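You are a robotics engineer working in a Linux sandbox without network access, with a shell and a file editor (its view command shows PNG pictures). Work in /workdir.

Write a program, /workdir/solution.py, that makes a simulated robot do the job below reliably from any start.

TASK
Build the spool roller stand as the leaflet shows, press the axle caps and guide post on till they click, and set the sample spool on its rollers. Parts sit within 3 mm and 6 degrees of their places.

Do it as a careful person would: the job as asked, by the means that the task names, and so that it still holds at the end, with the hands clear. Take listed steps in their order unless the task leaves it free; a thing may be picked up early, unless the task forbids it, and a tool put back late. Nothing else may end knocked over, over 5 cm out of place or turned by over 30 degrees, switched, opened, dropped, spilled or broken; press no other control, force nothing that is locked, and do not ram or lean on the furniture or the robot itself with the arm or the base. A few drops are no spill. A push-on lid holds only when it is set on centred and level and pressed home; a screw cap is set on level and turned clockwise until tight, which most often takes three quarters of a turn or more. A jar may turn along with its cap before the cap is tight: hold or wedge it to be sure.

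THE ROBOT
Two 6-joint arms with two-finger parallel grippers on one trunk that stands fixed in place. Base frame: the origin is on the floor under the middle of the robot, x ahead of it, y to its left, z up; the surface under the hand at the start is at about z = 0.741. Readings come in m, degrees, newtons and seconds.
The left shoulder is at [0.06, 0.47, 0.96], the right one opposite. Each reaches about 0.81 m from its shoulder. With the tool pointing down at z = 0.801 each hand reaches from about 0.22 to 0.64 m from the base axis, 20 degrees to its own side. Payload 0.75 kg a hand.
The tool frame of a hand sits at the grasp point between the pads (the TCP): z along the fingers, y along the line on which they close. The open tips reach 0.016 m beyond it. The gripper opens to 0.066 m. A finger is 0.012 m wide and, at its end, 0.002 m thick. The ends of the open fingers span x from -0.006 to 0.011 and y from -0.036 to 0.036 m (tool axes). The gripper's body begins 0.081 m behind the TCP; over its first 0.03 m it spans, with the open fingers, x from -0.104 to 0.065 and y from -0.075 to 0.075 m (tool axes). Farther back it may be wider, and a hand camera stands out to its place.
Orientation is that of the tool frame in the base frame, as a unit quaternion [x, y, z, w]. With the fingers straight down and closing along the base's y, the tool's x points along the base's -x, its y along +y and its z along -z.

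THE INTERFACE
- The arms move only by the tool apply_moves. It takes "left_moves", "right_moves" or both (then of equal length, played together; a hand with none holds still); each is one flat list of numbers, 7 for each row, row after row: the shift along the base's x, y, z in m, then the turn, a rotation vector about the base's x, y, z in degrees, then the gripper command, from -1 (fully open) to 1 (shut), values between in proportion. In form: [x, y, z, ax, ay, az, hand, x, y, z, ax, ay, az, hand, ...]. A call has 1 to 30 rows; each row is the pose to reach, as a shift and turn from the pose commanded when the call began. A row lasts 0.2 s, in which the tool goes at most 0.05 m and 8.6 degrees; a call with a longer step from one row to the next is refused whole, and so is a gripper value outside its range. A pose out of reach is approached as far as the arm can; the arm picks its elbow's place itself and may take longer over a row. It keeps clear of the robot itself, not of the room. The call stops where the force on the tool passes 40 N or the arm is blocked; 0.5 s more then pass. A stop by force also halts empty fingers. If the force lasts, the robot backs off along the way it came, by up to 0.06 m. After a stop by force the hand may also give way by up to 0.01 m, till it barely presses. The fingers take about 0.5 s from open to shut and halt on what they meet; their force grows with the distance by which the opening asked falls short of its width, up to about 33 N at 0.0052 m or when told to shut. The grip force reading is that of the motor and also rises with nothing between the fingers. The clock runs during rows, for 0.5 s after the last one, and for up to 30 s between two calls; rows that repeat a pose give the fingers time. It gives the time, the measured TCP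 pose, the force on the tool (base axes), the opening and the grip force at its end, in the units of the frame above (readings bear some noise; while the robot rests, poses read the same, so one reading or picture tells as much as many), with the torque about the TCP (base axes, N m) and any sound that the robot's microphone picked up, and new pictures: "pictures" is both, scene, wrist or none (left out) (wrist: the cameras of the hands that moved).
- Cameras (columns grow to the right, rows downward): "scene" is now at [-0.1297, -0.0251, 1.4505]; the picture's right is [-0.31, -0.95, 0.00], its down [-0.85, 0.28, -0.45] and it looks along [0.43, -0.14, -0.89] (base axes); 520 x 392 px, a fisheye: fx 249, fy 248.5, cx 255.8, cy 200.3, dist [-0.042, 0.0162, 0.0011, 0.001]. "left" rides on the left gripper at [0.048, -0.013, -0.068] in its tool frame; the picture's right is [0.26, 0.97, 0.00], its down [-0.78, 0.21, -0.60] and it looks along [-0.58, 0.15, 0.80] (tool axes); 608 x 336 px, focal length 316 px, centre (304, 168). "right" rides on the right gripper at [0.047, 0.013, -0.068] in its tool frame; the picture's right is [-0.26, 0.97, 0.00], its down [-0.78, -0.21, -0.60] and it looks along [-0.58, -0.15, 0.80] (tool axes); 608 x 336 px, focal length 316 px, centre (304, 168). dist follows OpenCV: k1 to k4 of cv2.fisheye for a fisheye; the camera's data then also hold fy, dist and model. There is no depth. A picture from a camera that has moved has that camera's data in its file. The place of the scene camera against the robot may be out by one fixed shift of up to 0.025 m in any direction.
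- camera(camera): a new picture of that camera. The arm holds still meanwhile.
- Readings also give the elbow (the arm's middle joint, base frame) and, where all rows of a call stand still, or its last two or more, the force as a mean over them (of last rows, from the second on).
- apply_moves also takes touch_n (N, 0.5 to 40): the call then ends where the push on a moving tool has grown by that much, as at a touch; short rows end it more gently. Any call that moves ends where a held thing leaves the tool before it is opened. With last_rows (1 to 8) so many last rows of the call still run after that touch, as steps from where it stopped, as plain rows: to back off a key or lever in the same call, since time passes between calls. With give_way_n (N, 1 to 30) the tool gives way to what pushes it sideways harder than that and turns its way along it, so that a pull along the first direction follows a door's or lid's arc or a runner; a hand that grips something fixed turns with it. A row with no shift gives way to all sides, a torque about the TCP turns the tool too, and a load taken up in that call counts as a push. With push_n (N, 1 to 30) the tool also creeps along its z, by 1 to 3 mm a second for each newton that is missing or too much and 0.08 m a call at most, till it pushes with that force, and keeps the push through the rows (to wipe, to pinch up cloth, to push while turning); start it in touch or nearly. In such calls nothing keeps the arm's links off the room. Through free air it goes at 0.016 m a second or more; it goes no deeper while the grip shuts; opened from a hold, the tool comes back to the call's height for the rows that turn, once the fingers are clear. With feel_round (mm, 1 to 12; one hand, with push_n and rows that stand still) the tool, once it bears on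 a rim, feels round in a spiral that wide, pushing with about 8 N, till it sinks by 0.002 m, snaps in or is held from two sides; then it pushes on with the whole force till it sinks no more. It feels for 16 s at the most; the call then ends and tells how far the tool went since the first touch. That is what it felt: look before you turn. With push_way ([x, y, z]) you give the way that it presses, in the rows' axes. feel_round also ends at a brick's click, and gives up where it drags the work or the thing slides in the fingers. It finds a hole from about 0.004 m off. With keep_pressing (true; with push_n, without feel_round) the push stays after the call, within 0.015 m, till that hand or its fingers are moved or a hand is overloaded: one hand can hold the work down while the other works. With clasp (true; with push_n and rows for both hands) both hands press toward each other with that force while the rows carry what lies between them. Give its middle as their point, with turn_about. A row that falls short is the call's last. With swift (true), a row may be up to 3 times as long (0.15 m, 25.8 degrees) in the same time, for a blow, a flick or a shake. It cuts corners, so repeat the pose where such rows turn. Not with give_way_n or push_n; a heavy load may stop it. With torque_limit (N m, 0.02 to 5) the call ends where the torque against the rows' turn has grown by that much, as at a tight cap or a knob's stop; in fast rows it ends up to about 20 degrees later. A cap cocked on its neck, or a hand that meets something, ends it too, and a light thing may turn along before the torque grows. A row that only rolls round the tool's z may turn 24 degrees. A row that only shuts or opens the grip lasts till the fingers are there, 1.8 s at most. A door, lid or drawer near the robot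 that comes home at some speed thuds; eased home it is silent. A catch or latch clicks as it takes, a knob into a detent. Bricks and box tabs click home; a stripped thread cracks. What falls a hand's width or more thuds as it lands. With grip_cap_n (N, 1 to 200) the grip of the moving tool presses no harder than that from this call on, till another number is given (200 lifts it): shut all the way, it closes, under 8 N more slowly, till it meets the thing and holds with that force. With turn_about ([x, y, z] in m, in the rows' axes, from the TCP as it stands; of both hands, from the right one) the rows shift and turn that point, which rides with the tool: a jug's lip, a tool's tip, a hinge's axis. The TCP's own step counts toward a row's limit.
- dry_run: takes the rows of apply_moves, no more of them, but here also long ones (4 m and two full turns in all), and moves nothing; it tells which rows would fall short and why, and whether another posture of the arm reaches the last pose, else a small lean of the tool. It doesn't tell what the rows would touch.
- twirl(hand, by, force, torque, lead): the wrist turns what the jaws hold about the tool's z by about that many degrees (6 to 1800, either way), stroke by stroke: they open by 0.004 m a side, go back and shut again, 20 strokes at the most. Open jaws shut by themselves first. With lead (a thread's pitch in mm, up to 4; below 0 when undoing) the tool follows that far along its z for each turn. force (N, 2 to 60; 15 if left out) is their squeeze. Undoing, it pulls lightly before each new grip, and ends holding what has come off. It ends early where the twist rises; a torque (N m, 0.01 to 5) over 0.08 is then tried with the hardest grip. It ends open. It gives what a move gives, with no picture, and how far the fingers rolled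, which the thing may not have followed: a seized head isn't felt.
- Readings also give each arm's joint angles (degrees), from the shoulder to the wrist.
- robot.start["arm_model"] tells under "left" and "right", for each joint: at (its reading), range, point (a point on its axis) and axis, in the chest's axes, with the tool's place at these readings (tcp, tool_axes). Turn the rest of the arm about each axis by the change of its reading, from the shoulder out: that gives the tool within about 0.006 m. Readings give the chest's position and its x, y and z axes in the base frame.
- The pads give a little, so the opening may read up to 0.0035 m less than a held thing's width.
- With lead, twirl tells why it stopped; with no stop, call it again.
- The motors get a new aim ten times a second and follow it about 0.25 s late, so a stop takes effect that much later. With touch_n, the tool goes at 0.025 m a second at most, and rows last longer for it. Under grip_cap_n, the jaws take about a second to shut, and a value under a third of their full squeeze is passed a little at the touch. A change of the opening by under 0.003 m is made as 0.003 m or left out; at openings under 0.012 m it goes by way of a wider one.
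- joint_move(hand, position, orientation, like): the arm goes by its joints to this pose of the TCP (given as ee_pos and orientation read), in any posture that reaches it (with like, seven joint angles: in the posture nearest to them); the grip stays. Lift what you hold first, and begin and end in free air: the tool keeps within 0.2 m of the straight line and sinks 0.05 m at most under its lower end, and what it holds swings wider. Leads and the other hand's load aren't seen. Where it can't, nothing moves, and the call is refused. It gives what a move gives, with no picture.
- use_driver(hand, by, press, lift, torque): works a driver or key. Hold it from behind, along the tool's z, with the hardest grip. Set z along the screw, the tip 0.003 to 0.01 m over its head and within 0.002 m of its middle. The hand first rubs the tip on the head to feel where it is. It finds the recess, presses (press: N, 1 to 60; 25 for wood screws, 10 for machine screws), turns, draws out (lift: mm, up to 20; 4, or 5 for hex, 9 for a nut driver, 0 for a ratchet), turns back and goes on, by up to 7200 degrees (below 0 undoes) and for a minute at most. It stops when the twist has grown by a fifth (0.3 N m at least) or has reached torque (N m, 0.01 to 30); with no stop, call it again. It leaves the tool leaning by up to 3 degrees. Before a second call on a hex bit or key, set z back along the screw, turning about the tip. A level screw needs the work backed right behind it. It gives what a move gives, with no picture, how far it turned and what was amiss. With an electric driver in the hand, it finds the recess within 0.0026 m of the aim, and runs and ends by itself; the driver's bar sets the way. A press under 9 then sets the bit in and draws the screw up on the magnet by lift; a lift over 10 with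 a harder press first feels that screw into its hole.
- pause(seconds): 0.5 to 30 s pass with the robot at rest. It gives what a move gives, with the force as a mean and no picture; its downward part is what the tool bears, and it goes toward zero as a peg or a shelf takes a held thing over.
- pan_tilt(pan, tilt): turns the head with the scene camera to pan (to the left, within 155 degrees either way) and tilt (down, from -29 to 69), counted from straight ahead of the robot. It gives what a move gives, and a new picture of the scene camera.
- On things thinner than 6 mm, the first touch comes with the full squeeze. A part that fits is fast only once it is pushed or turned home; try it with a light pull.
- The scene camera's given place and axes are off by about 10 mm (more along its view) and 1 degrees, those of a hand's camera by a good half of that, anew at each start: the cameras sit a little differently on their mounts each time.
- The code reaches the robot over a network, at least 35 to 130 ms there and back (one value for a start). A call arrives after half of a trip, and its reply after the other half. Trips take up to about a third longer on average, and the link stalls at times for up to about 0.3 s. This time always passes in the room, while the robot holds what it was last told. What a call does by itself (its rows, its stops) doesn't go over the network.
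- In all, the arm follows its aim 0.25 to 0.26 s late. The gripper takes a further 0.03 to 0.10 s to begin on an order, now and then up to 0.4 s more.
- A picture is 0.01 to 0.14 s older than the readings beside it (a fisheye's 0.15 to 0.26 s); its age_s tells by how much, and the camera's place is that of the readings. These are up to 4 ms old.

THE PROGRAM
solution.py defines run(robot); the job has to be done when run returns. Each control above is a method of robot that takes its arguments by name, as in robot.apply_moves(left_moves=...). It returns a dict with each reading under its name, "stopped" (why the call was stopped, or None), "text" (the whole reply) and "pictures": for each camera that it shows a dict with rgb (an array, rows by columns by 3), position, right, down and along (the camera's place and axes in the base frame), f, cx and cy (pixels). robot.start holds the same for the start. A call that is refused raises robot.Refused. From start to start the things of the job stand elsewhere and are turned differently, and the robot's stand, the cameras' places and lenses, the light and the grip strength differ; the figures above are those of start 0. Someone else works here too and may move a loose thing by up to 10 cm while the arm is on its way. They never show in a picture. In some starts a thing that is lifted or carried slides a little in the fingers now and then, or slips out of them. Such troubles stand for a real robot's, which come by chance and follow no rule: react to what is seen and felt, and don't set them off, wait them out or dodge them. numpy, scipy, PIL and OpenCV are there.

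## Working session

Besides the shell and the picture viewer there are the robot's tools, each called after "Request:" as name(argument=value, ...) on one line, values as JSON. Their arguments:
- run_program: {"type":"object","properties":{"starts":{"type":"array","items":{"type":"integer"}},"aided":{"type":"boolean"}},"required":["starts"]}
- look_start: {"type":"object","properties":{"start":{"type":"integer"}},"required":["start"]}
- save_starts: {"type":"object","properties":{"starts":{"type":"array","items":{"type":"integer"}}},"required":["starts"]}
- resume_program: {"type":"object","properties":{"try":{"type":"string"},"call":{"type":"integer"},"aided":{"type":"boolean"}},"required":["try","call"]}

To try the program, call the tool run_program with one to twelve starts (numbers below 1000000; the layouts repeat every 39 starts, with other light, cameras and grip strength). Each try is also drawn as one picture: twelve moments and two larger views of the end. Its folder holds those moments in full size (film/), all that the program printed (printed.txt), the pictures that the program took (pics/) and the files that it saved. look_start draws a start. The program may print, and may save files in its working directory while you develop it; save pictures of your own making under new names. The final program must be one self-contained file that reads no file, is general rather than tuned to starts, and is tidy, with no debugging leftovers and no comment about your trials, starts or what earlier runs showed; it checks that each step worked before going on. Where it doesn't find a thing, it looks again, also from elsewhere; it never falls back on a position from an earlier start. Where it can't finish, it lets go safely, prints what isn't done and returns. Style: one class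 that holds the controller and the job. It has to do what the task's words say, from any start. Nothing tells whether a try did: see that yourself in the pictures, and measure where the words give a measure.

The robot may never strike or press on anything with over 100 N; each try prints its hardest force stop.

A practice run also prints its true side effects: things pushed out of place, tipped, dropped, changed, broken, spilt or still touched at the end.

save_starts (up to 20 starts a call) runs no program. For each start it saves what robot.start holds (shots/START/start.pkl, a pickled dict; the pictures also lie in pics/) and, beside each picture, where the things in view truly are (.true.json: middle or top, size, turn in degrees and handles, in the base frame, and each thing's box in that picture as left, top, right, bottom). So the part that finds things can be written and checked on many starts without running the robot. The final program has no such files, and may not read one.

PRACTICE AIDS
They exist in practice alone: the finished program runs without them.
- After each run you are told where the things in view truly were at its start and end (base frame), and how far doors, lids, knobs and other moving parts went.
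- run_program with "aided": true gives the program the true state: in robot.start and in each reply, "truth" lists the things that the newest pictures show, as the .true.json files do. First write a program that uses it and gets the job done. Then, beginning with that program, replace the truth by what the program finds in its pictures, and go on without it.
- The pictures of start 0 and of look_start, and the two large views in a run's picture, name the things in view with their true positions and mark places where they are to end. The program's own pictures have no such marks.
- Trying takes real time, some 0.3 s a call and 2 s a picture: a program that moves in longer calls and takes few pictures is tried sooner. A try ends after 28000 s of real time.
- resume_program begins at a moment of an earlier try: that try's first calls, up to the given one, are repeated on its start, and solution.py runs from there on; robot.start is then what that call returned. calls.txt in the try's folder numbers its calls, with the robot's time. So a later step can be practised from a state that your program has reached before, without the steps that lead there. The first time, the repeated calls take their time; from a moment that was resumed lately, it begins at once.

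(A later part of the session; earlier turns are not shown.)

Request:
run_program(starts=[235,239,244,246,248,249,241,43], aided=true)

```text
start 235: the program ran to its end; ended at 610 s after 389 calls; force stops 0; side effects: none; picture: runs/105_start235/film.png
truly, at the start (base frame, m): roller stand base middle [0.412, 0.032, 0.753], turned -45.0 degrees; blue bearing middle [0.446, 0.337, 0.761], turned 154.0 degrees; blue bearing middle [0.415, 0.272, 0.761], turned 154.0 degrees; blue bearing middle [0.505, 0.308, 0.761], turned 154.0 degrees; blue bearing middle [0.473, 0.244, 0.761], turned 154.0 degrees; flanged roller middle [0.552, 0.245, 0.763], turned 154.0 degrees; flanged roller middle [0.614, 0.214, 0.763], turned 154.0 degrees; steel axle middle [0.378, -0.191, 0.759], turned -10.0 degrees; steel axle middle [0.43, -0.199, 0.759], turned -10.0 degrees; small sample spool middle [0.537, -0.212, 0.815], turned -9.0 degrees; black axle cap middle [0.345, 0.327, 0.749], turned 60.0 degrees; black axle cap middle [0.345, 0.241, 0.749], turned 88.0 degrees; filament guide post middle [0.288, -0.079, 0.774], turned -101.0 degrees; bearing rack middle [0.525, 0.258, 0.751], turned -116.0 degrees; axle rack middle [0.485, -0.204, 0.75], turned -99.0 degrees
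truly, at the end (base frame, m): roller stand base middle [0.404, 0.039, 0.753], turned -90.0 degrees; flanged roller middle [0.552, 0.245, 0.763], turned 154.0 degrees; flanged roller middle [0.614, 0.214, 0.763], turned 154.0 degrees; steel axle middle [0.387, -0.188, 0.758], turned -10.0 degrees; steel axle middle [0.439, -0.198, 0.758], turned -10.0 degrees; small sample spool middle [0.547, -0.208, 0.815], turned -10.0 degrees; black axle cap middle [0.345, 0.241, 0.749], turned 88.0 degrees; filament guide post middle [0.288, -0.079, 0.774], turned -101.0 degrees; ring gear middle [0.408, -0.461, 0.753], turned -94.0 degrees; red bearing middle [0.302, -0.563, 0.744], turned -94.0 degrees; planet gear middle [0.517, -0.363, 0.753], turned -87.0 degrees; planet gear middle [0.537, -0.44, 0.753], turned -94.0 degrees; bearing rack middle [0.525, 0.258, 0.751], turned -116.0 degrees; planet carrier middle [0.564, -0.54, 0.75], turned -64.0 degrees; planet gear middle [0.596, -0.384, 0.753], turned -80.0 degrees; axle rack middle [0.495, -0.199, 0.75], turned -100.0 degrees
Not 6 z 15.9 16.4 tilt 90 89 w 12.9 rad 4.4 lean 30 up 89
Not 7 z 15.7 16.5 tilt 90 90 w 12.9 rad 4.9 lean 30 up 90
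Not 6 z 16.0 16.5 tilt 90 89 w 12.9 rad 5.2 lean 30 up 90
Not 7 z 16.0 16.4 tilt 90 89 w 12.9 rad 5.3 lean 30 up 90
389 calls 63 pics 610.2 s; real 552

start 239: the program ran to its end; ended at 644 s after 409 calls; force stops 0; side effects: none; picture: runs/105_start239/film.png
truly, at the start (base frame, m): roller stand base middle [0.509, 0.058, 0.75], turned -34.0 degrees; blue bearing middle [0.443, 0.272, 0.757], turned -174.0 degrees; blue bearing middle [0.45, 0.2, 0.757], turned -174.0 degrees; blue bearing middle [0.508, 0.278, 0.757], turned -174.0 degrees; blue bearing middle [0.515, 0.207, 0.757], turned -174.0 degrees; flanged roller middle [0.581, 0.25, 0.759], turned -174.0 degrees; flanged roller middle [0.65, 0.257, 0.759], turned -174.0 degrees; steel axle middle [0.509, -0.149, 0.755], turned -4.0 degrees; steel axle middle [0.562, -0.151, 0.755], turned -4.0 degrees; small sample spool middle [0.67, -0.153, 0.811], turned -2.0 degrees; black axle cap middle [0.366, 0.276, 0.746], turned 91.0 degrees; black axle cap middle [0.369, 0.224, 0.746], turned 69.0 degrees; filament guide post middle [0.441, -0.173, 0.771], turned -58.0 degrees; bearing rack middle [0.551, 0.247, 0.748], turned -84.0 degrees
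truly, at the end (base frame, m): roller stand base middle [0.418, 0.022, 0.75], turned -90.0 degrees; blue bearing middle [0.515, 0.207, 0.757], turned -174.0 degrees; flanged roller middle [0.581, 0.25, 0.759], turned -174.0 degrees; flanged roller middle [0.65, 0.257, 0.759], turned -174.0 degrees; steel axle middle [0.518, -0.141, 0.755], turned -3.0 degrees; steel axle middle [0.571, -0.148, 0.755], turned -3.0 degrees; small sample spool middle [0.679, -0.15, 0.811], turned -3.0 degrees; filament guide post middle [0.441, -0.173, 0.771], turned -58.0 degrees; ring gear middle [0.567, -0.489, 0.749], turned -84.0 degrees; red bearing middle [0.481, -0.609, 0.741], turned -84.0 degrees; blue t-shirt middle [0.515, 0.647, 0.759], its own corners (two of the hem, then the upper outer ends) [[0.467, 0.618, 0.741], [0.518, 0.653, 0.739], [0.554, 0.589, 0.739], [0.459, 0.756, 0.739]], the middle of its top edge [0.556, 0.686, 0.739], 22% lying open; bearing rack middle [0.551, 0.247, 0.748], turned -84.0 degrees; planet gear middle [0.657, -0.374, 0.75], turned -77.0 degrees
Not 6 z 15.2 17.0 tilt 90 90 w 12.9 rad 4.4 lean 10 up 90
Not 7 z 15.3 16.0 tilt 90 89 w 12.9 rad 4.2 lean 30 up 90
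Not 6 z 16.7 16.8 tilt 90 90 w 12.9 rad 4.4 lean 11 up 90
Not 7 z 16.0 15.6 tilt 90 89 w 12.9 rad 4.3 lean 30 up 90
409 calls 67 pics 643.8 s; real 526

start 244: the program ran to its end; ended at 631 s after 391 calls; force stops 0; side effects: none; picture: runs/105_start244/film.png
truly, at the start (base frame, m): roller stand base middle [0.368, 0.034, 0.755], turned 41.0 degrees; blue bearing middle [0.454, 0.353, 0.762], turned 158.0 degrees; blue bearing middle [0.426, 0.286, 0.762], turned 158.0 degrees; blue bearing middle [0.514, 0.328, 0.762], turned 158.0 degrees; blue bearing middle [0.487, 0.262, 0.762], turned 158.0 degrees; flanged roller middle [0.565, 0.269, 0.764], turned 158.0 degrees; flanged roller middle [0.63, 0.242, 0.764], turned 158.0 degrees; steel axle middle [0.351, -0.181, 0.76], turned -3.0 degrees; steel axle middle [0.404, -0.182, 0.76], turned -3.0 degrees; small sample spool middle [0.512, -0.18, 0.816], turned -1.0 degrees; black axle cap middle [0.308, 0.31, 0.751], turned 74.0 degrees; black axle cap middle [0.36, 0.294, 0.751], turned 68.0 degrees; filament guide post middle [0.271, -0.075, 0.776], turned -84.0 degrees; axle rack middle [0.459, -0.179, 0.752], turned -91.0 degrees; planet gear middle [0.473, -0.362, 0.755], turned -88.0 degrees; bearing rack middle [0.537, 0.28, 0.753], turned -112.0 degrees
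truly, at the end (base frame, m): roller stand base middle [0.401, 0.038, 0.755], turned -90.0 degrees; blue bearing middle [0.487, 0.262, 0.762], turned 158.0 degrees; flanged roller middle [0.565, 0.269, 0.764], turned 158.0 degrees; flanged roller middle [0.63, 0.242, 0.764], turned 158.0 degrees; steel axle middle [0.359, -0.178, 0.76], turned -1.0 degrees; steel axle middle [0.412, -0.179, 0.76], turned -1.0 degrees; small sample spool middle [0.52, -0.177, 0.816], turned -1.0 degrees; black axle cap middle [0.308, 0.31, 0.751], turned 74.0 degrees; filament guide post middle [0.271, -0.075, 0.776], turned -84.0 degrees; ring gear middle [0.362, -0.457, 0.754], turned -95.0 degrees; planet gear middle [0.473, -0.362, 0.755], turned -88.0 degrees; planet gear middle [0.491, -0.439, 0.755], turned -95.0 degrees; red bearing middle [0.254, -0.557, 0.746], turned -95.0 degrees; planet carrier middle [0.516, -0.54, 0.752], turned -65.0 degrees; planet gear middle [0.551, -0.385, 0.755], turned -81.0 degrees; bearing rack middle [0.537, 0.28, 0.753], turned -112.0 degrees
Not 6 z 16.9 16.4 tilt 90 90 w 12.7 rad 4.5 lean 30 up 90
Not 7 z 16.1 16.1 tilt 90 90 w 12.7 rad 5.4 lean 20 up 90
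Not 6 z 16.3 16.8 tilt 90 90 w 12.7 rad 4.5 lean 10 up 90
Not 7 z 16.3 16.2 tilt 90 90 w 12.7 rad 4.5 lean 20 up 90
391 calls 63 pics 630.5 s; real 549

start 246: the program ran to its end; ended at 643 s after 444 calls; force stops 0; side effects: none; picture: runs/105_start246/film.png
truly, at the start (base frame, m): roller stand base middle [0.444, -0.046, 0.752], turned -107.0 degrees; blue bearing middle [0.413, 0.212, 0.759], turned -160.0 degrees; blue bearing middle [0.438, 0.145, 0.759], turned -160.0 degrees; blue bearing middle [0.474, 0.235, 0.759], turned -160.0 degrees; blue bearing middle [0.499, 0.167, 0.759], turned -160.0 degrees; flanged roller middle [0.552, 0.225, 0.761], turned -160.0 degrees; flanged roller middle [0.618, 0.249, 0.761], turned -160.0 degrees; steel axle middle [0.392, -0.245, 0.757], turned -6.0 degrees; steel axle middle [0.445, -0.249, 0.757], turned -6.0 degrees; small sample spool middle [0.553, -0.254, 0.813], turned -4.0 degrees; filament guide post middle [0.284, -0.068, 0.773], turned -107.0 degrees; bearing rack middle [0.524, 0.215, 0.75], turned -70.0 degrees; axle rack middle [0.5, -0.25, 0.749], turned -94.0 degrees; planet gear middle [0.507, -0.426, 0.752], turned -86.0 degrees
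truly, at the end (base frame, m): roller stand base middle [0.337, 0.019, 0.752], turned -120.0 degrees; flanged roller middle [0.552, 0.225, 0.761], turned -160.0 degrees; flanged roller middle [0.618, 0.249, 0.761], turned -160.0 degrees; steel axle middle [0.4, -0.24, 0.757], turned 175.0 degrees; steel axle middle [0.453, -0.247, 0.757], turned 175.0 degrees; small sample spool middle [0.561, -0.252, 0.813], turned -5.0 degrees; filament guide post middle [0.458, -0.142, 0.773], turned -150.0 degrees; ring gear middle [0.4, -0.526, 0.751], turned -93.0 degrees; planet gear middle [0.507, -0.426, 0.752], turned -86.0 degrees; planet gear middle [0.528, -0.503, 0.752], turned -93.0 degrees; red bearing middle [0.296, -0.63, 0.743], turned -93.0 degrees; blue t-shirt middle [0.529, 0.604, 0.761], its own corners (two of the hem, then the upper outer ends) [[0.478, 0.583, 0.742], [0.534, 0.609, 0.741], [0.559, 0.54, 0.74], [0.492, 0.721, 0.741]], the middle of its top edge [0.577, 0.636, 0.741], 22% lying open; planet gear middle [0.586, -0.446, 0.752], turned -79.0 degrees; axle rack middle [0.508, -0.247, 0.749], turned -95.0 degrees; bearing rack middle [0.524, 0.215, 0.75], turned -70.0 degrees; planet carrier middle [0.557, -0.602, 0.749], turned -63.0 degrees
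Not 6 z 15.7 16.3 tilt 90 88 w 12.9 rad 4.2 lean 10 up 88
Not 7 z 15.3 15.7 tilt 90 89 w 12.9 rad 4.5 lean 20 up 89
Not 6 z 16.1 16.3 tilt 90 90 w 12.9 rad 4.3 lean 10 up 90
Not 7 z 15.7 15.5 tilt 90 89 w 12.9 rad 5.3 lean 20 up 89
444 calls 66 pics 642.7 s; real 588

start 248: the program ran to its end; ended at 657 s after 451 calls; force stops 0; side effects: none; picture: runs/105_start248/film.png
truly, at the start (base frame, m): roller stand base middle [0.611, 0.112, 0.762], turned 99.0 degrees; blue bearing middle [0.404, 0.309, 0.77], turned -160.0 degrees; blue bearing middle [0.428, 0.241, 0.77], turned -160.0 degrees; blue bearing middle [0.465, 0.331, 0.77], turned -160.0 degrees; blue bearing middle [0.489, 0.263, 0.77], turned -160.0 degrees; flanged roller middle [0.543, 0.32, 0.772], turned -160.0 degrees; flanged roller middle [0.609, 0.343, 0.772], turned -160.0 degrees; steel axle middle [0.458, -0.168, 0.768], turned 13.0 degrees; steel axle middle [0.509, -0.154, 0.768], turned 13.0 degrees; small sample spool middle [0.613, -0.124, 0.824], turned 15.0 degrees; black axle cap middle [0.431, 0.152, 0.758], turned 84.0 degrees; filament guide post middle [0.358, 0.068, 0.783], turned -99.0 degrees; bearing rack middle [0.515, 0.31, 0.76], turned -70.0 degrees; axle rack middle [0.561, -0.138, 0.759], turned -75.0 degrees
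truly, at the end (base frame, m): roller stand base middle [0.362, 0.003, 0.762], turned -120.0 degrees; blue bearing middle [0.489, 0.263, 0.77], turned -160.0 degrees; flanged roller middle [0.543, 0.32, 0.772], turned -160.0 degrees; flanged roller middle [0.609, 0.343, 0.772], turned -160.0 degrees; steel axle middle [0.47, -0.161, 0.767], turned 15.0 degrees; steel axle middle [0.519, -0.15, 0.77], turned 1.0 degrees; small sample spool middle [0.625, -0.117, 0.824], turned 15.0 degrees; black axle cap middle [0.431, 0.152, 0.758], turned 84.0 degrees; filament guide post middle [0.317, 0.322, 0.783], turned -30.0 degrees; ring gear middle [0.466, -0.421, 0.762], turned -88.0 degrees; red bearing middle [0.372, -0.535, 0.753], turned -88.0 degrees; bearing rack middle [0.515, 0.31, 0.76], turned -70.0 degrees; planet gear middle [0.564, -0.312, 0.762], turned -81.0 degrees; planet gear middle [0.592, -0.386, 0.762], turned -88.0 degrees; planet carrier middle [0.63, -0.483, 0.759], turned -58.0 degrees; gearbox base middle [0.541, -0.643, 0.787], turned -88.0 degrees
Not 6 z 16.5 17.2 tilt 90 89 w 13.0 rad 4.4 lean 20 up 89
Not 7 z 16.5 17.2 tilt 90 90 w 13.0 rad 5.9 lean 21 up 90
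Not 6 z 16.9 17.6 tilt 90 90 w 13.0 rad 4.6 lean 21 up 90
Not 7 z 17.0 17.7 tilt 90 90 w 13.0 rad 4.3 lean 21 up 89
451 calls 69 pics 656.5 s; real 592

start 249: the program ran to its end; ended at 775 s after 467 calls; force stops 0; side effects: none; picture: runs/105_start249/film.png
truly, at the start (base frame, m): roller stand base middle [0.468, -0.05, 0.743], turned 174.0 degrees; blue bearing middle [0.378, 0.207, 0.751], turned 175.0 degrees; blue bearing middle [0.372, 0.135, 0.751], turned 175.0 degrees; blue bearing middle [0.443, 0.202, 0.751], turned 175.0 degrees; blue bearing middle [0.437, 0.13, 0.751], turned 175.0 degrees; flanged roller middle [0.51, 0.16, 0.753], turned 175.0 degrees; flanged roller middle [0.579, 0.154, 0.753], turned 175.0 degrees; steel axle middle [0.354, -0.241, 0.749], turned -8.0 degrees; steel axle middle [0.407, -0.247, 0.749], turned -8.0 degrees; small sample spool middle [0.515, -0.256, 0.805], turned -7.0 degrees; black axle cap middle [0.359, 0.02, 0.74], turned 63.0 degrees; filament guide post middle [0.289, -0.114, 0.764], turned -57.0 degrees; axle rack middle [0.462, -0.25, 0.74], turned -97.0 degrees; bearing rack middle [0.48, 0.162, 0.741], turned -95.0 degrees; planet gear middle [0.444, -0.442, 0.743], turned -89.0 degrees; planet gear middle [0.522, -0.466, 0.743], turned -82.0 degrees
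truly, at the end (base frame, m): roller stand base middle [0.311, -0.017, 0.743], turned -105.0 degrees; blue bearing middle [0.372, 0.135, 0.751], turned 175.0 degrees; blue bearing middle [0.437, 0.13, 0.751], turned 175.0 degrees; flanged roller middle [0.51, 0.16, 0.753], turned 175.0 degrees; flanged roller middle [0.579, 0.154, 0.753], turned 175.0 degrees; steel axle middle [0.362, -0.235, 0.749], turned -7.0 degrees; steel axle middle [0.414, -0.245, 0.749], turned -7.0 degrees; small sample spool middle [0.522, -0.254, 0.805], turned -7.0 degrees; black axle cap middle [0.3, 0.1, 0.74], turned 94.0 degrees; black axle cap middle [0.291, 0.161, 0.74], turned 120.0 degrees; filament guide post middle [0.29, -0.299, 0.764], turned -150.0 degrees; ring gear middle [0.332, -0.536, 0.743], turned -96.0 degrees; planet gear middle [0.444, -0.442, 0.743], turned -89.0 degrees; planet gear middle [0.461, -0.519, 0.743], turned -96.0 degrees; planet gear middle [0.522, -0.466, 0.743], turned -82.0 degrees; axle rack middle [0.469, -0.248, 0.74], turned -97.0 degrees
Not 6 z 15.8 17.8 tilt 90 90 w 12.9 rad 4.3 lean 11 up 90
Not 7 z 17.2 17.7 tilt 90 90 w 12.9 rad 4.8 lean 11 up 90
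Not 6 z 17.6 18.1 tilt 90 90 w 12.9 rad 4.9 lean 11 up 90
Not 7 z 17.0 17.8 tilt 90 90 w 12.9 rad 4.4 lean 10 up 90
467 calls 65 pics 774.8 s; real 646

start 241: the program ran to its end; ended at 744 s after 496 calls; force stops 0; side effects: none; picture: runs/105_start241/film.png
truly, at the start (base frame, m): roller stand base middle [0.568, -0.018, 0.759], turned 13.0 degrees; blue bearing middle [0.368, 0.198, 0.767], turned -179.0 degrees; blue bearing middle [0.369, 0.126, 0.767], turned -179.0 degrees; blue bearing middle [0.433, 0.199, 0.767], turned -179.0 degrees; blue bearing middle [0.434, 0.127, 0.767], turned -179.0 degrees; flanged roller middle [0.503, 0.163, 0.769], turned -179.0 degrees; flanged roller middle [0.573, 0.164, 0.769], turned -179.0 degrees; steel axle middle [0.423, -0.268, 0.765], turned -2.0 degrees; steel axle middle [0.476, -0.268, 0.765], turned -2.0 degrees; small sample spool middle [0.585, -0.266, 0.821], turned 0.0 degrees; filament guide post middle [0.34, -0.236, 0.78], turned -113.0 degrees; bearing rack middle [0.473, 0.163, 0.757], turned -89.0 degrees; axle rack middle [0.531, -0.266, 0.756], turned -90.0 degrees
truly, at the end (base frame, m): roller stand base middle [0.318, -0.017, 0.759], turned -105.0 degrees; flanged roller middle [0.503, 0.163, 0.769], turned -179.0 degrees; flanged roller middle [0.573, 0.164, 0.769], turned -179.0 degrees; steel axle middle [0.434, -0.267, 0.764], turned 0.0 degrees; steel axle middle [0.487, -0.268, 0.764], turned 0.0 degrees; small sample spool middle [0.595, -0.264, 0.821], turned 0.0 degrees; filament guide post middle [0.34, -0.236, 0.78], turned -113.0 degrees; blue t-shirt middle [0.411, 0.577, 0.768], its own corners (two of the hem, then the upper outer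 ends) [[0.364, 0.548, 0.75], [0.415, 0.583, 0.748], [0.451, 0.519, 0.748], [0.355, 0.686, 0.748]], the middle of its top edge [0.452, 0.617, 0.748], 22% lying open; ring gear middle [0.473, -0.558, 0.759], turned -83.0 degrees; planet gear middle [0.562, -0.443, 0.759], turned -76.0 degrees; axle rack middle [0.542, -0.264, 0.756], turned -90.0 degrees; red bearing middle [0.388, -0.679, 0.75], turned -83.0 degrees; planet gear middle [0.595, -0.514, 0.759], turned -83.0 degrees; bearing rack middle [0.473, 0.163, 0.757], turned -89.0 degrees; planet gear middle [0.643, -0.448, 0.759], turned -69.0 degrees
Not 6 z 14.3 15.7 tilt 90 87 w 12.9 rad 4.1 lean 10 up 87
Not 7 z 14.3 15.4 tilt 90 90 w 12.9 rad 4.6 lean 20 up 90
Not 6 z 15.4 15.8 tilt 90 89 w 12.9 rad 4.0 lean 10 up 89
Not 7 z 15.1 15.0 tilt 90 90 w 12.9 rad 4.5 lean 21 up 90
496 calls 72 pics 744.1 s; real 646

start 43: the program ran to its end; ended at 618 s after 427 calls; force stops 0; side effects: none; picture: runs/105_start43/film.png
truly, at the start (base frame, m): roller stand base middle [0.408, 0.015, 0.749], turned 90.0 degrees; blue bearing middle [0.335, 0.212, 0.757], turned 179.0 degrees; blue bearing middle [0.333, 0.14, 0.757], turned 179.0 degrees; blue bearing middle [0.4, 0.21, 0.757], turned 179.0 degrees; blue bearing middle [0.398, 0.138, 0.757], turned 179.0 degrees; flanged roller middle [0.469, 0.173, 0.759], turned 179.0 degrees; flanged roller middle [0.539, 0.172, 0.759], turned 179.0 degrees; steel axle middle [0.391, -0.167, 0.755], turned -15.0 degrees; steel axle middle [0.443, -0.18, 0.755], turned -15.0 degrees; small sample spool middle [0.548, -0.202, 0.811], turned -13.0 degrees; filament guide post middle [0.301, -0.159, 0.77], turned -100.0 degrees; bearing rack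 middle [0.439, 0.174, 0.747], turned -91.0 degrees; axle rack middle [0.497, -0.19, 0.746], turned -103.0 degrees
truly, at the end (base frame, m): roller stand base middle [0.316, 0.001, 0.749], turned -91.0 degrees; blue bearing middle [0.333, 0.14, 0.757], turned 179.0 degrees; blue bearing middle [0.4, 0.21, 0.757], turned 179.0 degrees; blue bearing middle [0.398, 0.138, 0.757], turned 179.0 degrees; flanged roller middle [0.469, 0.173, 0.759], turned 179.0 degrees; flanged roller middle [0.539, 0.172, 0.759], turned 179.0 degrees; steel axle middle [0.397, -0.166, 0.755], turned 166.0 degrees; steel axle middle [0.448, -0.178, 0.755], turned 166.0 degrees; small sample spool middle [0.554, -0.2, 0.811], turned -14.0 degrees; black axle cap middle [0.253, 0.172, 0.746], turned 103.0 degrees; black axle cap middle [0.249, 0.116, 0.746], turned 78.0 degrees; filament guide post middle [0.275, -0.2, 0.77], turned -120.0 degrees; ring gear middle [0.422, -0.55, 0.749], turned -87.0 degrees; blue t-shirt middle [0.431, 0.587, 0.759], its own corners (two of the hem, then the upper outer ends) [[0.382, 0.561, 0.74], [0.435, 0.593, 0.739], [0.467, 0.527, 0.738], [0.381, 0.699, 0.738]], the middle of its top edge [0.475, 0.624, 0.739], 22% lying open; planet gear middle [0.518, -0.44, 0.749], turned -80.0 degrees; planet gear middle [0.547, -0.514, 0.749], turned -87.0 degrees
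Not 6 z 15.9 16.6 tilt 90 89 w 12.8 rad 4.4 lean 20 up 90
Not 7 z 15.1 16.6 tilt 90 89 w 12.8 rad 4.6 lean 30 up 90
Not 6 z 15.9 16.1 tilt 90 89 w 12.8 rad 4.6 lean 20 up 89
Not 7 z 16.3 16.1 tilt 90 90 w 12.8 rad 4.9 lean 30 up 90
427 calls 61 pics 617.8 s; real 485
```

```bash
cd /workdir; python3 tools/ev.py 104_start235 974 1030 2>&1 | cut -c1-130 | head -24; python3 tools/ev.py 104_start245 1414 1445 2>&1 | cut -c1-130 | tail -8;  python3 tools/ev.py 104_start237 1425 1515 'NONE|reac|trouble' 2>&1 | cut -c1-130 | tail -8; python3 tools/ev.py 104_start237 2000 2200 2>&1 | cut -c1-130 | grep -B12 -A8 -m1 slipped
```

```text
974 f269 conf base .89/537 d [.3 -.2 0 0 .1 .1] err[-.5 4.5 -2.7] 
974 > seize axle axle 
978 f270 seiz axle .80/167 d [-.4 -.5 -.1 0 0 1.1] err[-.2 4.6 -2.4] tilt 93 
978 > close_on left axle 
990 width 12.9 grasp err [-.8 -3 -.3 .4 -.6 .1] 
993 > line_up left axle 
1008 f271 gaug base .76/334 d [2 2.8 0 0 0 .3] err[1.5 7.3 -2.7] 
1008 f272 gaug base .58/132 d [-.8 -1 .8 .1 .1 .2] err[.7 6.3 -2] 
1008 f273 gaug base .70/27 d [-.6 .2 -.1 0 -.1 0] err[.1 6.5 -2] 
1008 f274 tie base .74/340 d [.9 .6 -.2 0 -.1 -.2] err[1.1 7.1 -2.2] 
1008 f275 insp axle .77/255 d [.6 .7 -.3 1.3 .7 -.4] err[-.2 .5 -1.8] tilt 91 
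1015 f276 reac base NONE 
1015 trouble: 6 the base does not show where it should be 
1015 > free_hands 
1020 trouble: 6 there is no free way for the hand 
1020 > free_hands 
1025 trouble: 6 there is no free way for the hand 
1025 > free_hands 
1028 trouble: 6 there is no free way for the hand 
1028 > free_hands 
1414 f240 lies axle .82/146 d [-1.2 -2.3 1 9.9 12.5 .6] err[2.4 2.6 .8] tilt 89 
1414 seat 7 [19.3 .6 .6] 1 
1414 > press_home 7 .019327432391272964 
1418 f241 reac base .75/301 d [-1.5 1.6 -.5 -.2 .1 -.2] err[-.3 4.8 -.3] 
1431 f242 reac base NONE 
1431 trouble: 7 the base does not show where it should be 
1431 > free_hands 
1431 > release left 
1431 f238 reac base NONE 
1431 trouble: 6 the base does not show where it should be 
1458 f246 reac base .80/286 d [1.9 -1.8 0 -.2 -.1 -.2] err[5.5 1 .9] 
1499 f247 reac base NONE 
1499 trouble: 6 the base does not show where it should be 
2095 > close_on left base 
2107 width 32.4 grasp err [-.2 .3 0 .1 -.1 0] 
2109 f283 thre base NONE 
2116 dbg feed 0:95 
2118 dbg feed 0:92.9 
2120 dbg feed 0:91.5 
2122 dbg feed 1:87.7 
2125 dbg feed 0:85 [-1.8 3.3] 
2127 dbg feed 0:82.8 [-1.9 .8] 
2129 dbg feed 0:81.1 
2130 TEXT heard: thud 
2130 TEXT stopped (right hand): the held thing left the tool; the commanded pose is now the measured one 
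2132 trouble: 7 the axle slipped out of the fingers 
2132 > free_hands 
2132 > release left 
2137 > release right 
2148 f284 conf base .89/555 d [.2 .2 .5 .1 .1 .3] err[4.6 2.2 .1] 
2148 > mount 7 
2148 > refind axle 
2151 f285 lies base .87/660 d [-.7 1.7 1.1 .1 0 -.1] err[4 3.9 1.2] 
2154 f286 tie base .77/627 d [.1 -1.2 -.4 0 .1 -.1] err[4.1 2.6 .8] 
```

```bash
cd /workdir && ls && wc -l src/*.py && cat build.sh && cat src/76_job.py
```

```text
build.sh
pics
runs
shots
solution.py
src
start0
tools
v
    74 src/10_head.py
   103 src/20_arm.py
   106 src/30_solids.py
   224 src/40_parts.py
   306 src/50_vision.py
   114 src/60_plan.py
   173 src/70_control.py
   272 src/72_look.py
   506 src/74_handle.py
   215 src/76_job.py
  2093 total
#!/bin/sh
cd /workdir; if [ "$1" = final ]; then cat src/[0-9]*.py > solution.py; else cat src/[0-9]*.py $1 tools/hook.py > solution.py; fi; python3 -c "import solution"; rm -rf __pycache__
    # ------------------------------------------------------------ the job

    def supply(self, number):
        """Where a step's part will be picked up when its turn comes, with the least that this costs."""
        station = self.pick_station(self.parts[number], self.base, *self.parts[:number], *self.loose_parts())
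        choose_grip(station)
        station.least = grip_costs(station).min()
        return station

    def effort(self, number, base, supply, limit):
        """How awkward a step is on a base at this pose, beyond picking up its part. Exact only below a limit."""
        step, part, seat = STEPS[number], self.parts[number], self.step_station(number, base)
        unpropped = (overhang(self.outline, apply(base @ step.seat, 0.7 * step.nose)) / (10 * MM)) ** 4
        plan = choose_grip(seat, limit=limit - unpropped)
        press = self.pressing(number, base) if plan and step.caught else plan
        if press and number == self.done and not part.on:
            beside = self.pick_station(part, self.base, *self.loose_parts())
            beside.obstacles += self.stand(number, base)[0]
            press = choose_grip(beside) and press
        if not press:
            return np.inf
        relayed = plan.cost + step.kind.regrip
        direct = choose_grip(seat, supply, limit=min(relayed, limit) + supply.least)
        return unpropped + max(direct.cost - supply.least if direct else relayed, press.cost)

    def best_way(self, numbers, limit):
        """The slideway to where the hardest of these steps is easiest, and its cost; None unless below a limit."""
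        supplies = {n: self.supply(n) for n in sorted(numbers, key=lambda n: STEPS[n].kind not in (AXLE, CAP))}
        supplies = {n: supply for n, supply in supplies.items() if supply.least < np.inf}
        fixed = self.bodies(self.base, *self.loose_parts())
        spots = [self.base.pose, *free_spots(BASE, self.outline, fixed + self.fence, self.table, 0.02, turns(Z, 24))]
        tolls = np.array([len(self.in_the_way(self.room(T))) + 0.3 * norm(gap(self.base.pose, T)) for T in spots])
        tolls[1:] += 1.2
        worst, best = np.zeros(len(spots)), None
        for (k, T), (n, supply) in product(enumerate(spots), supplies.items()):
            if worst[k] + tolls[k] < limit:
                seat = self.seat_station(n, T)
                worst[k] = max(worst[k], min(grip_costs(supply, seat).min() - supply.least,
                                             grip_costs(seat).min() + seat.kind.regrip))
        for k in np.argsort(worst + tolls):
            for n, supply in supplies.items():
                if worst[k] + tolls[k] < limit:
                    worst[k] = max(worst[k], self.effort(n, spots[k], supply, limit - tolls[k]))
            if worst[k] + tolls[k] < limit:
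                way = slideway(self.base.pose, spots[k], fixed) if k else []
                if way is not None:
                    limit, best = worst[k] + tolls[k] - 0.1, way
        return best, limit

    def spots_for(self, thing, rest, keep_out):
        """The poses in which a thing could be set down to rest like this."""
        return [T for T in free_spots(thing.kind, self.outline, self.bodies(thing), self.table, 0.02, turns(Z, 12) @ rest)
                if not any(collide(shape, U, thing.kind.shape, T, 12 * MM) for shape, U in keep_out)]

    def relay(self, thing, spots, target, limit=np.inf):
        """Moves a thing to the spot from which a second grip best takes it to a target; tells whether it did."""
        source, best = self.pick_station(thing), None
        stops = [self.table_station(thing, T) for T in spots]
        for stop in sorted(stops, key=lambda stop: grip_costs(source, stop).min() + grip_costs(stop, target).min()):
            onward = grip_costs(stop, target).min()
            first = onward < limit and choose_grip(source, stop, limit=limit - onward)
            second = first and choose_grip(stop, target, limit=limit - first.cost)
            if second:
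                limit, best = first.cost + second.cost - 0.2, stop
        if best:
            self.move_to_spot(thing, best.poses[0])
        return bool(best)

    def bring_within_reach(self, thing, target, keep_out=()):
        """Sets a thing down elsewhere if no one grip takes it to a target with ease, or if it must make room.

        A fallen thing that no hand can set upright where it lies is first moved to where one can.
        """
        source = self.pick_station(thing)
        direct = not keep_out and choose_grip(source, target)
        limit = direct.cost - 3 if direct else np.inf
        if limit >= grip_costs(source).min() + grip_costs(target).min():
            spots = self.spots_for(thing, thing.kind.rests[0], keep_out)
            if spots and not self.relay(thing, spots, target, limit) and not direct:
                lying = pose(-np.r_[thing.pose[:2, 3], self.table]) @ thing.pose
                upright = make_station(thing.kind, np.vstack(np.array(spots)[:, None] @ thing.kind.alike), LIFT,
                                       self.table, source.obstacles)
                if self.relay(thing, self.spots_for(thing, lying, keep_out), upright):
                    self.relay(thing, spots, target)

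    def grip_room(self, thing):
        """The space that a hand needs at a thing, if it is only loose parts that keep all hands from it."""
        station = self.pick_station(thing, *self.loose_parts())
        plan = not choose_grip(self.pick_station(thing)) and choose_grip(station)
        if not plan:
            return []
        tool = plan.poses[0] @ plan.grip.tool
        return [body for T in (tool, tool @ BACK_OFF, pose(station.way_out) @ tool) for body in hand_bodies(T, OPEN)]

    def make_room(self, base, way=()):
        """Puts aside the loose parts that hinder the base on its way to a pose, or the work there."""
        room = self.room(base, way) + self.grip_room(self.parts[self.done])
        for part in self.in_the_way(room):
            if way or part is not self.parts[self.done]:
                self.bring_within_reach(part, self.seat_station(self.parts.index(part), base), room)

    def slide_base(self, way):
        """Slides the base along, with a new grip wherever the last one gets awkward."""
        stations = [self.table_station(self.base, T) for T in way]
        while stations:
            source = self.pick_station(self.base)
            count = next(count for count in range(len(stations), 0, -1)
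                         if count == 1 or choose_grip(source, *stations[:count], limit=2 + 1.5 * count))
            arm, _ = self.seize(self.base, *stations[:count])
            for T in [self.base.pose] + [station.poses[0] for station in stations[:count]]:
                self.glide(arm, self.holding_at(arm, pose(Z * 1.5 * MM) @ T), stride=40 * MM, free=False)
                self.check_grip(arm)
            self.glide(arm, pose(-Z * 1.5 * MM) @ arm.pose, free=False)
            self.release(arm)
            self.confirm(self.base)
            del stations[:count]

    def stage_base(self):
        """Puts the base where the hands can do all the steps that remain, or else the next ones."""
        way, limit = [], 70
        tolls = {self.done + 1: 10, AXLES_DONE - 2: 7, AXLES_DONE: 2.5, len(STEPS): 0}
        for end in [end for end in tolls if end > self.done]:
            found, cost = self.best_way(range(self.done, end), limit - tolls[end])
            if found is not None:
                way, limit = found, cost + tolls[end]
        if way:
            self.make_room(way[-1], way)
            self.slide_base(way)

    def restore(self, numbers):
        """Presses those of these steps' rollers down again that have worked out of their seats."""
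        for number in numbers:
            out = self.seating(number)
            self.parts[number].on, self.parts[number].lost = self.base, False
            if 2 * MM < out < np.inf:
                self.press_home(number, out)

    def mount(self, number):
        """Looks at how far a step has got and does the next thing that it needs; tells whether it is done."""
        step, thing = STEPS[number], self.parts[number]
        if thing.lost and not self.clicked:
            self.refind(thing)
        out = self.seating(number)
        if step.kind in (CAP, POST) and self.clicked:
            thing.on, thing.lost = self.base, False
            return True
        if step.kind not in (CAP, POST) and out < 2.5 * MM:
            return True
        if self.effort(number, self.base.pose, self.supply(number), 6) > 6:
            self.stage_base()
        self.make_room(self.base.pose)
        if thing.presses or step.kind is not AXLE and thing.on is not self.base:
            self.restore(step.relies)
        if out > step.caught:
            self.put_in(number)
        else:
            self.press_home(number, out)
        return False

    def free_hands(self):
        """Gets both hands clear after a mishap. A part that is still carried goes back where it came from."""
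        for arm in sorted(self.arms.values(), key=lambda arm: bool(arm.load)):
            thing = arm.load
            if thing and not thing.on:
                if arm.width > arm.grip.width - 4 * MM:
                    self.set_down(arm, *arm.source)
                else:
                    thing.lost = True
            if arm.engaged:
                self.release(arm)

    def persist(self, action, tries):
        """Repeats an action while it reports that it is not through, clearing up after each mishap."""
        trouble = None
        for _ in range(tries):
            try:
                if trouble:
                    self.free_hands()
                if trouble and self.parts:
                    self.confirm(self.base)
                trouble = None
                if action() is not False:
                    return
            except (RuntimeError, self.robot.Refused) as error:
                trouble = error
                print('trouble:', self.done, error)
        raise RuntimeError(trouble or 'it does not go home')

    def prepare(self):
        self.persist(self.survey, 3)
        self.persist(self.stage_base, 4)
        with suppress(RuntimeError):
            self.persist(partial(self.calibrate_arms, 0.2, 0.08, 4), 1)

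    def stand_back(self):
        self.free_hands()
        for arm in self.arms.values():
            self.park(arm)

    def build(self):
        try:
            self.prepare()
            while self.done < len(STEPS):
                self.persist(partial(self.mount, self.done), 11)
                self.done, self.clicked = self.done + 1, False
        except RuntimeError as error:
            print('Not mounted:', ', '.join(step.kind.name for step in STEPS[self.done:]), '-', error)
        try:
            self.persist(self.stand_back, 3)
        except RuntimeError as error:
            print('Not clear: the hands -', error)


def run(robot):
    Builder(robot).build()
```

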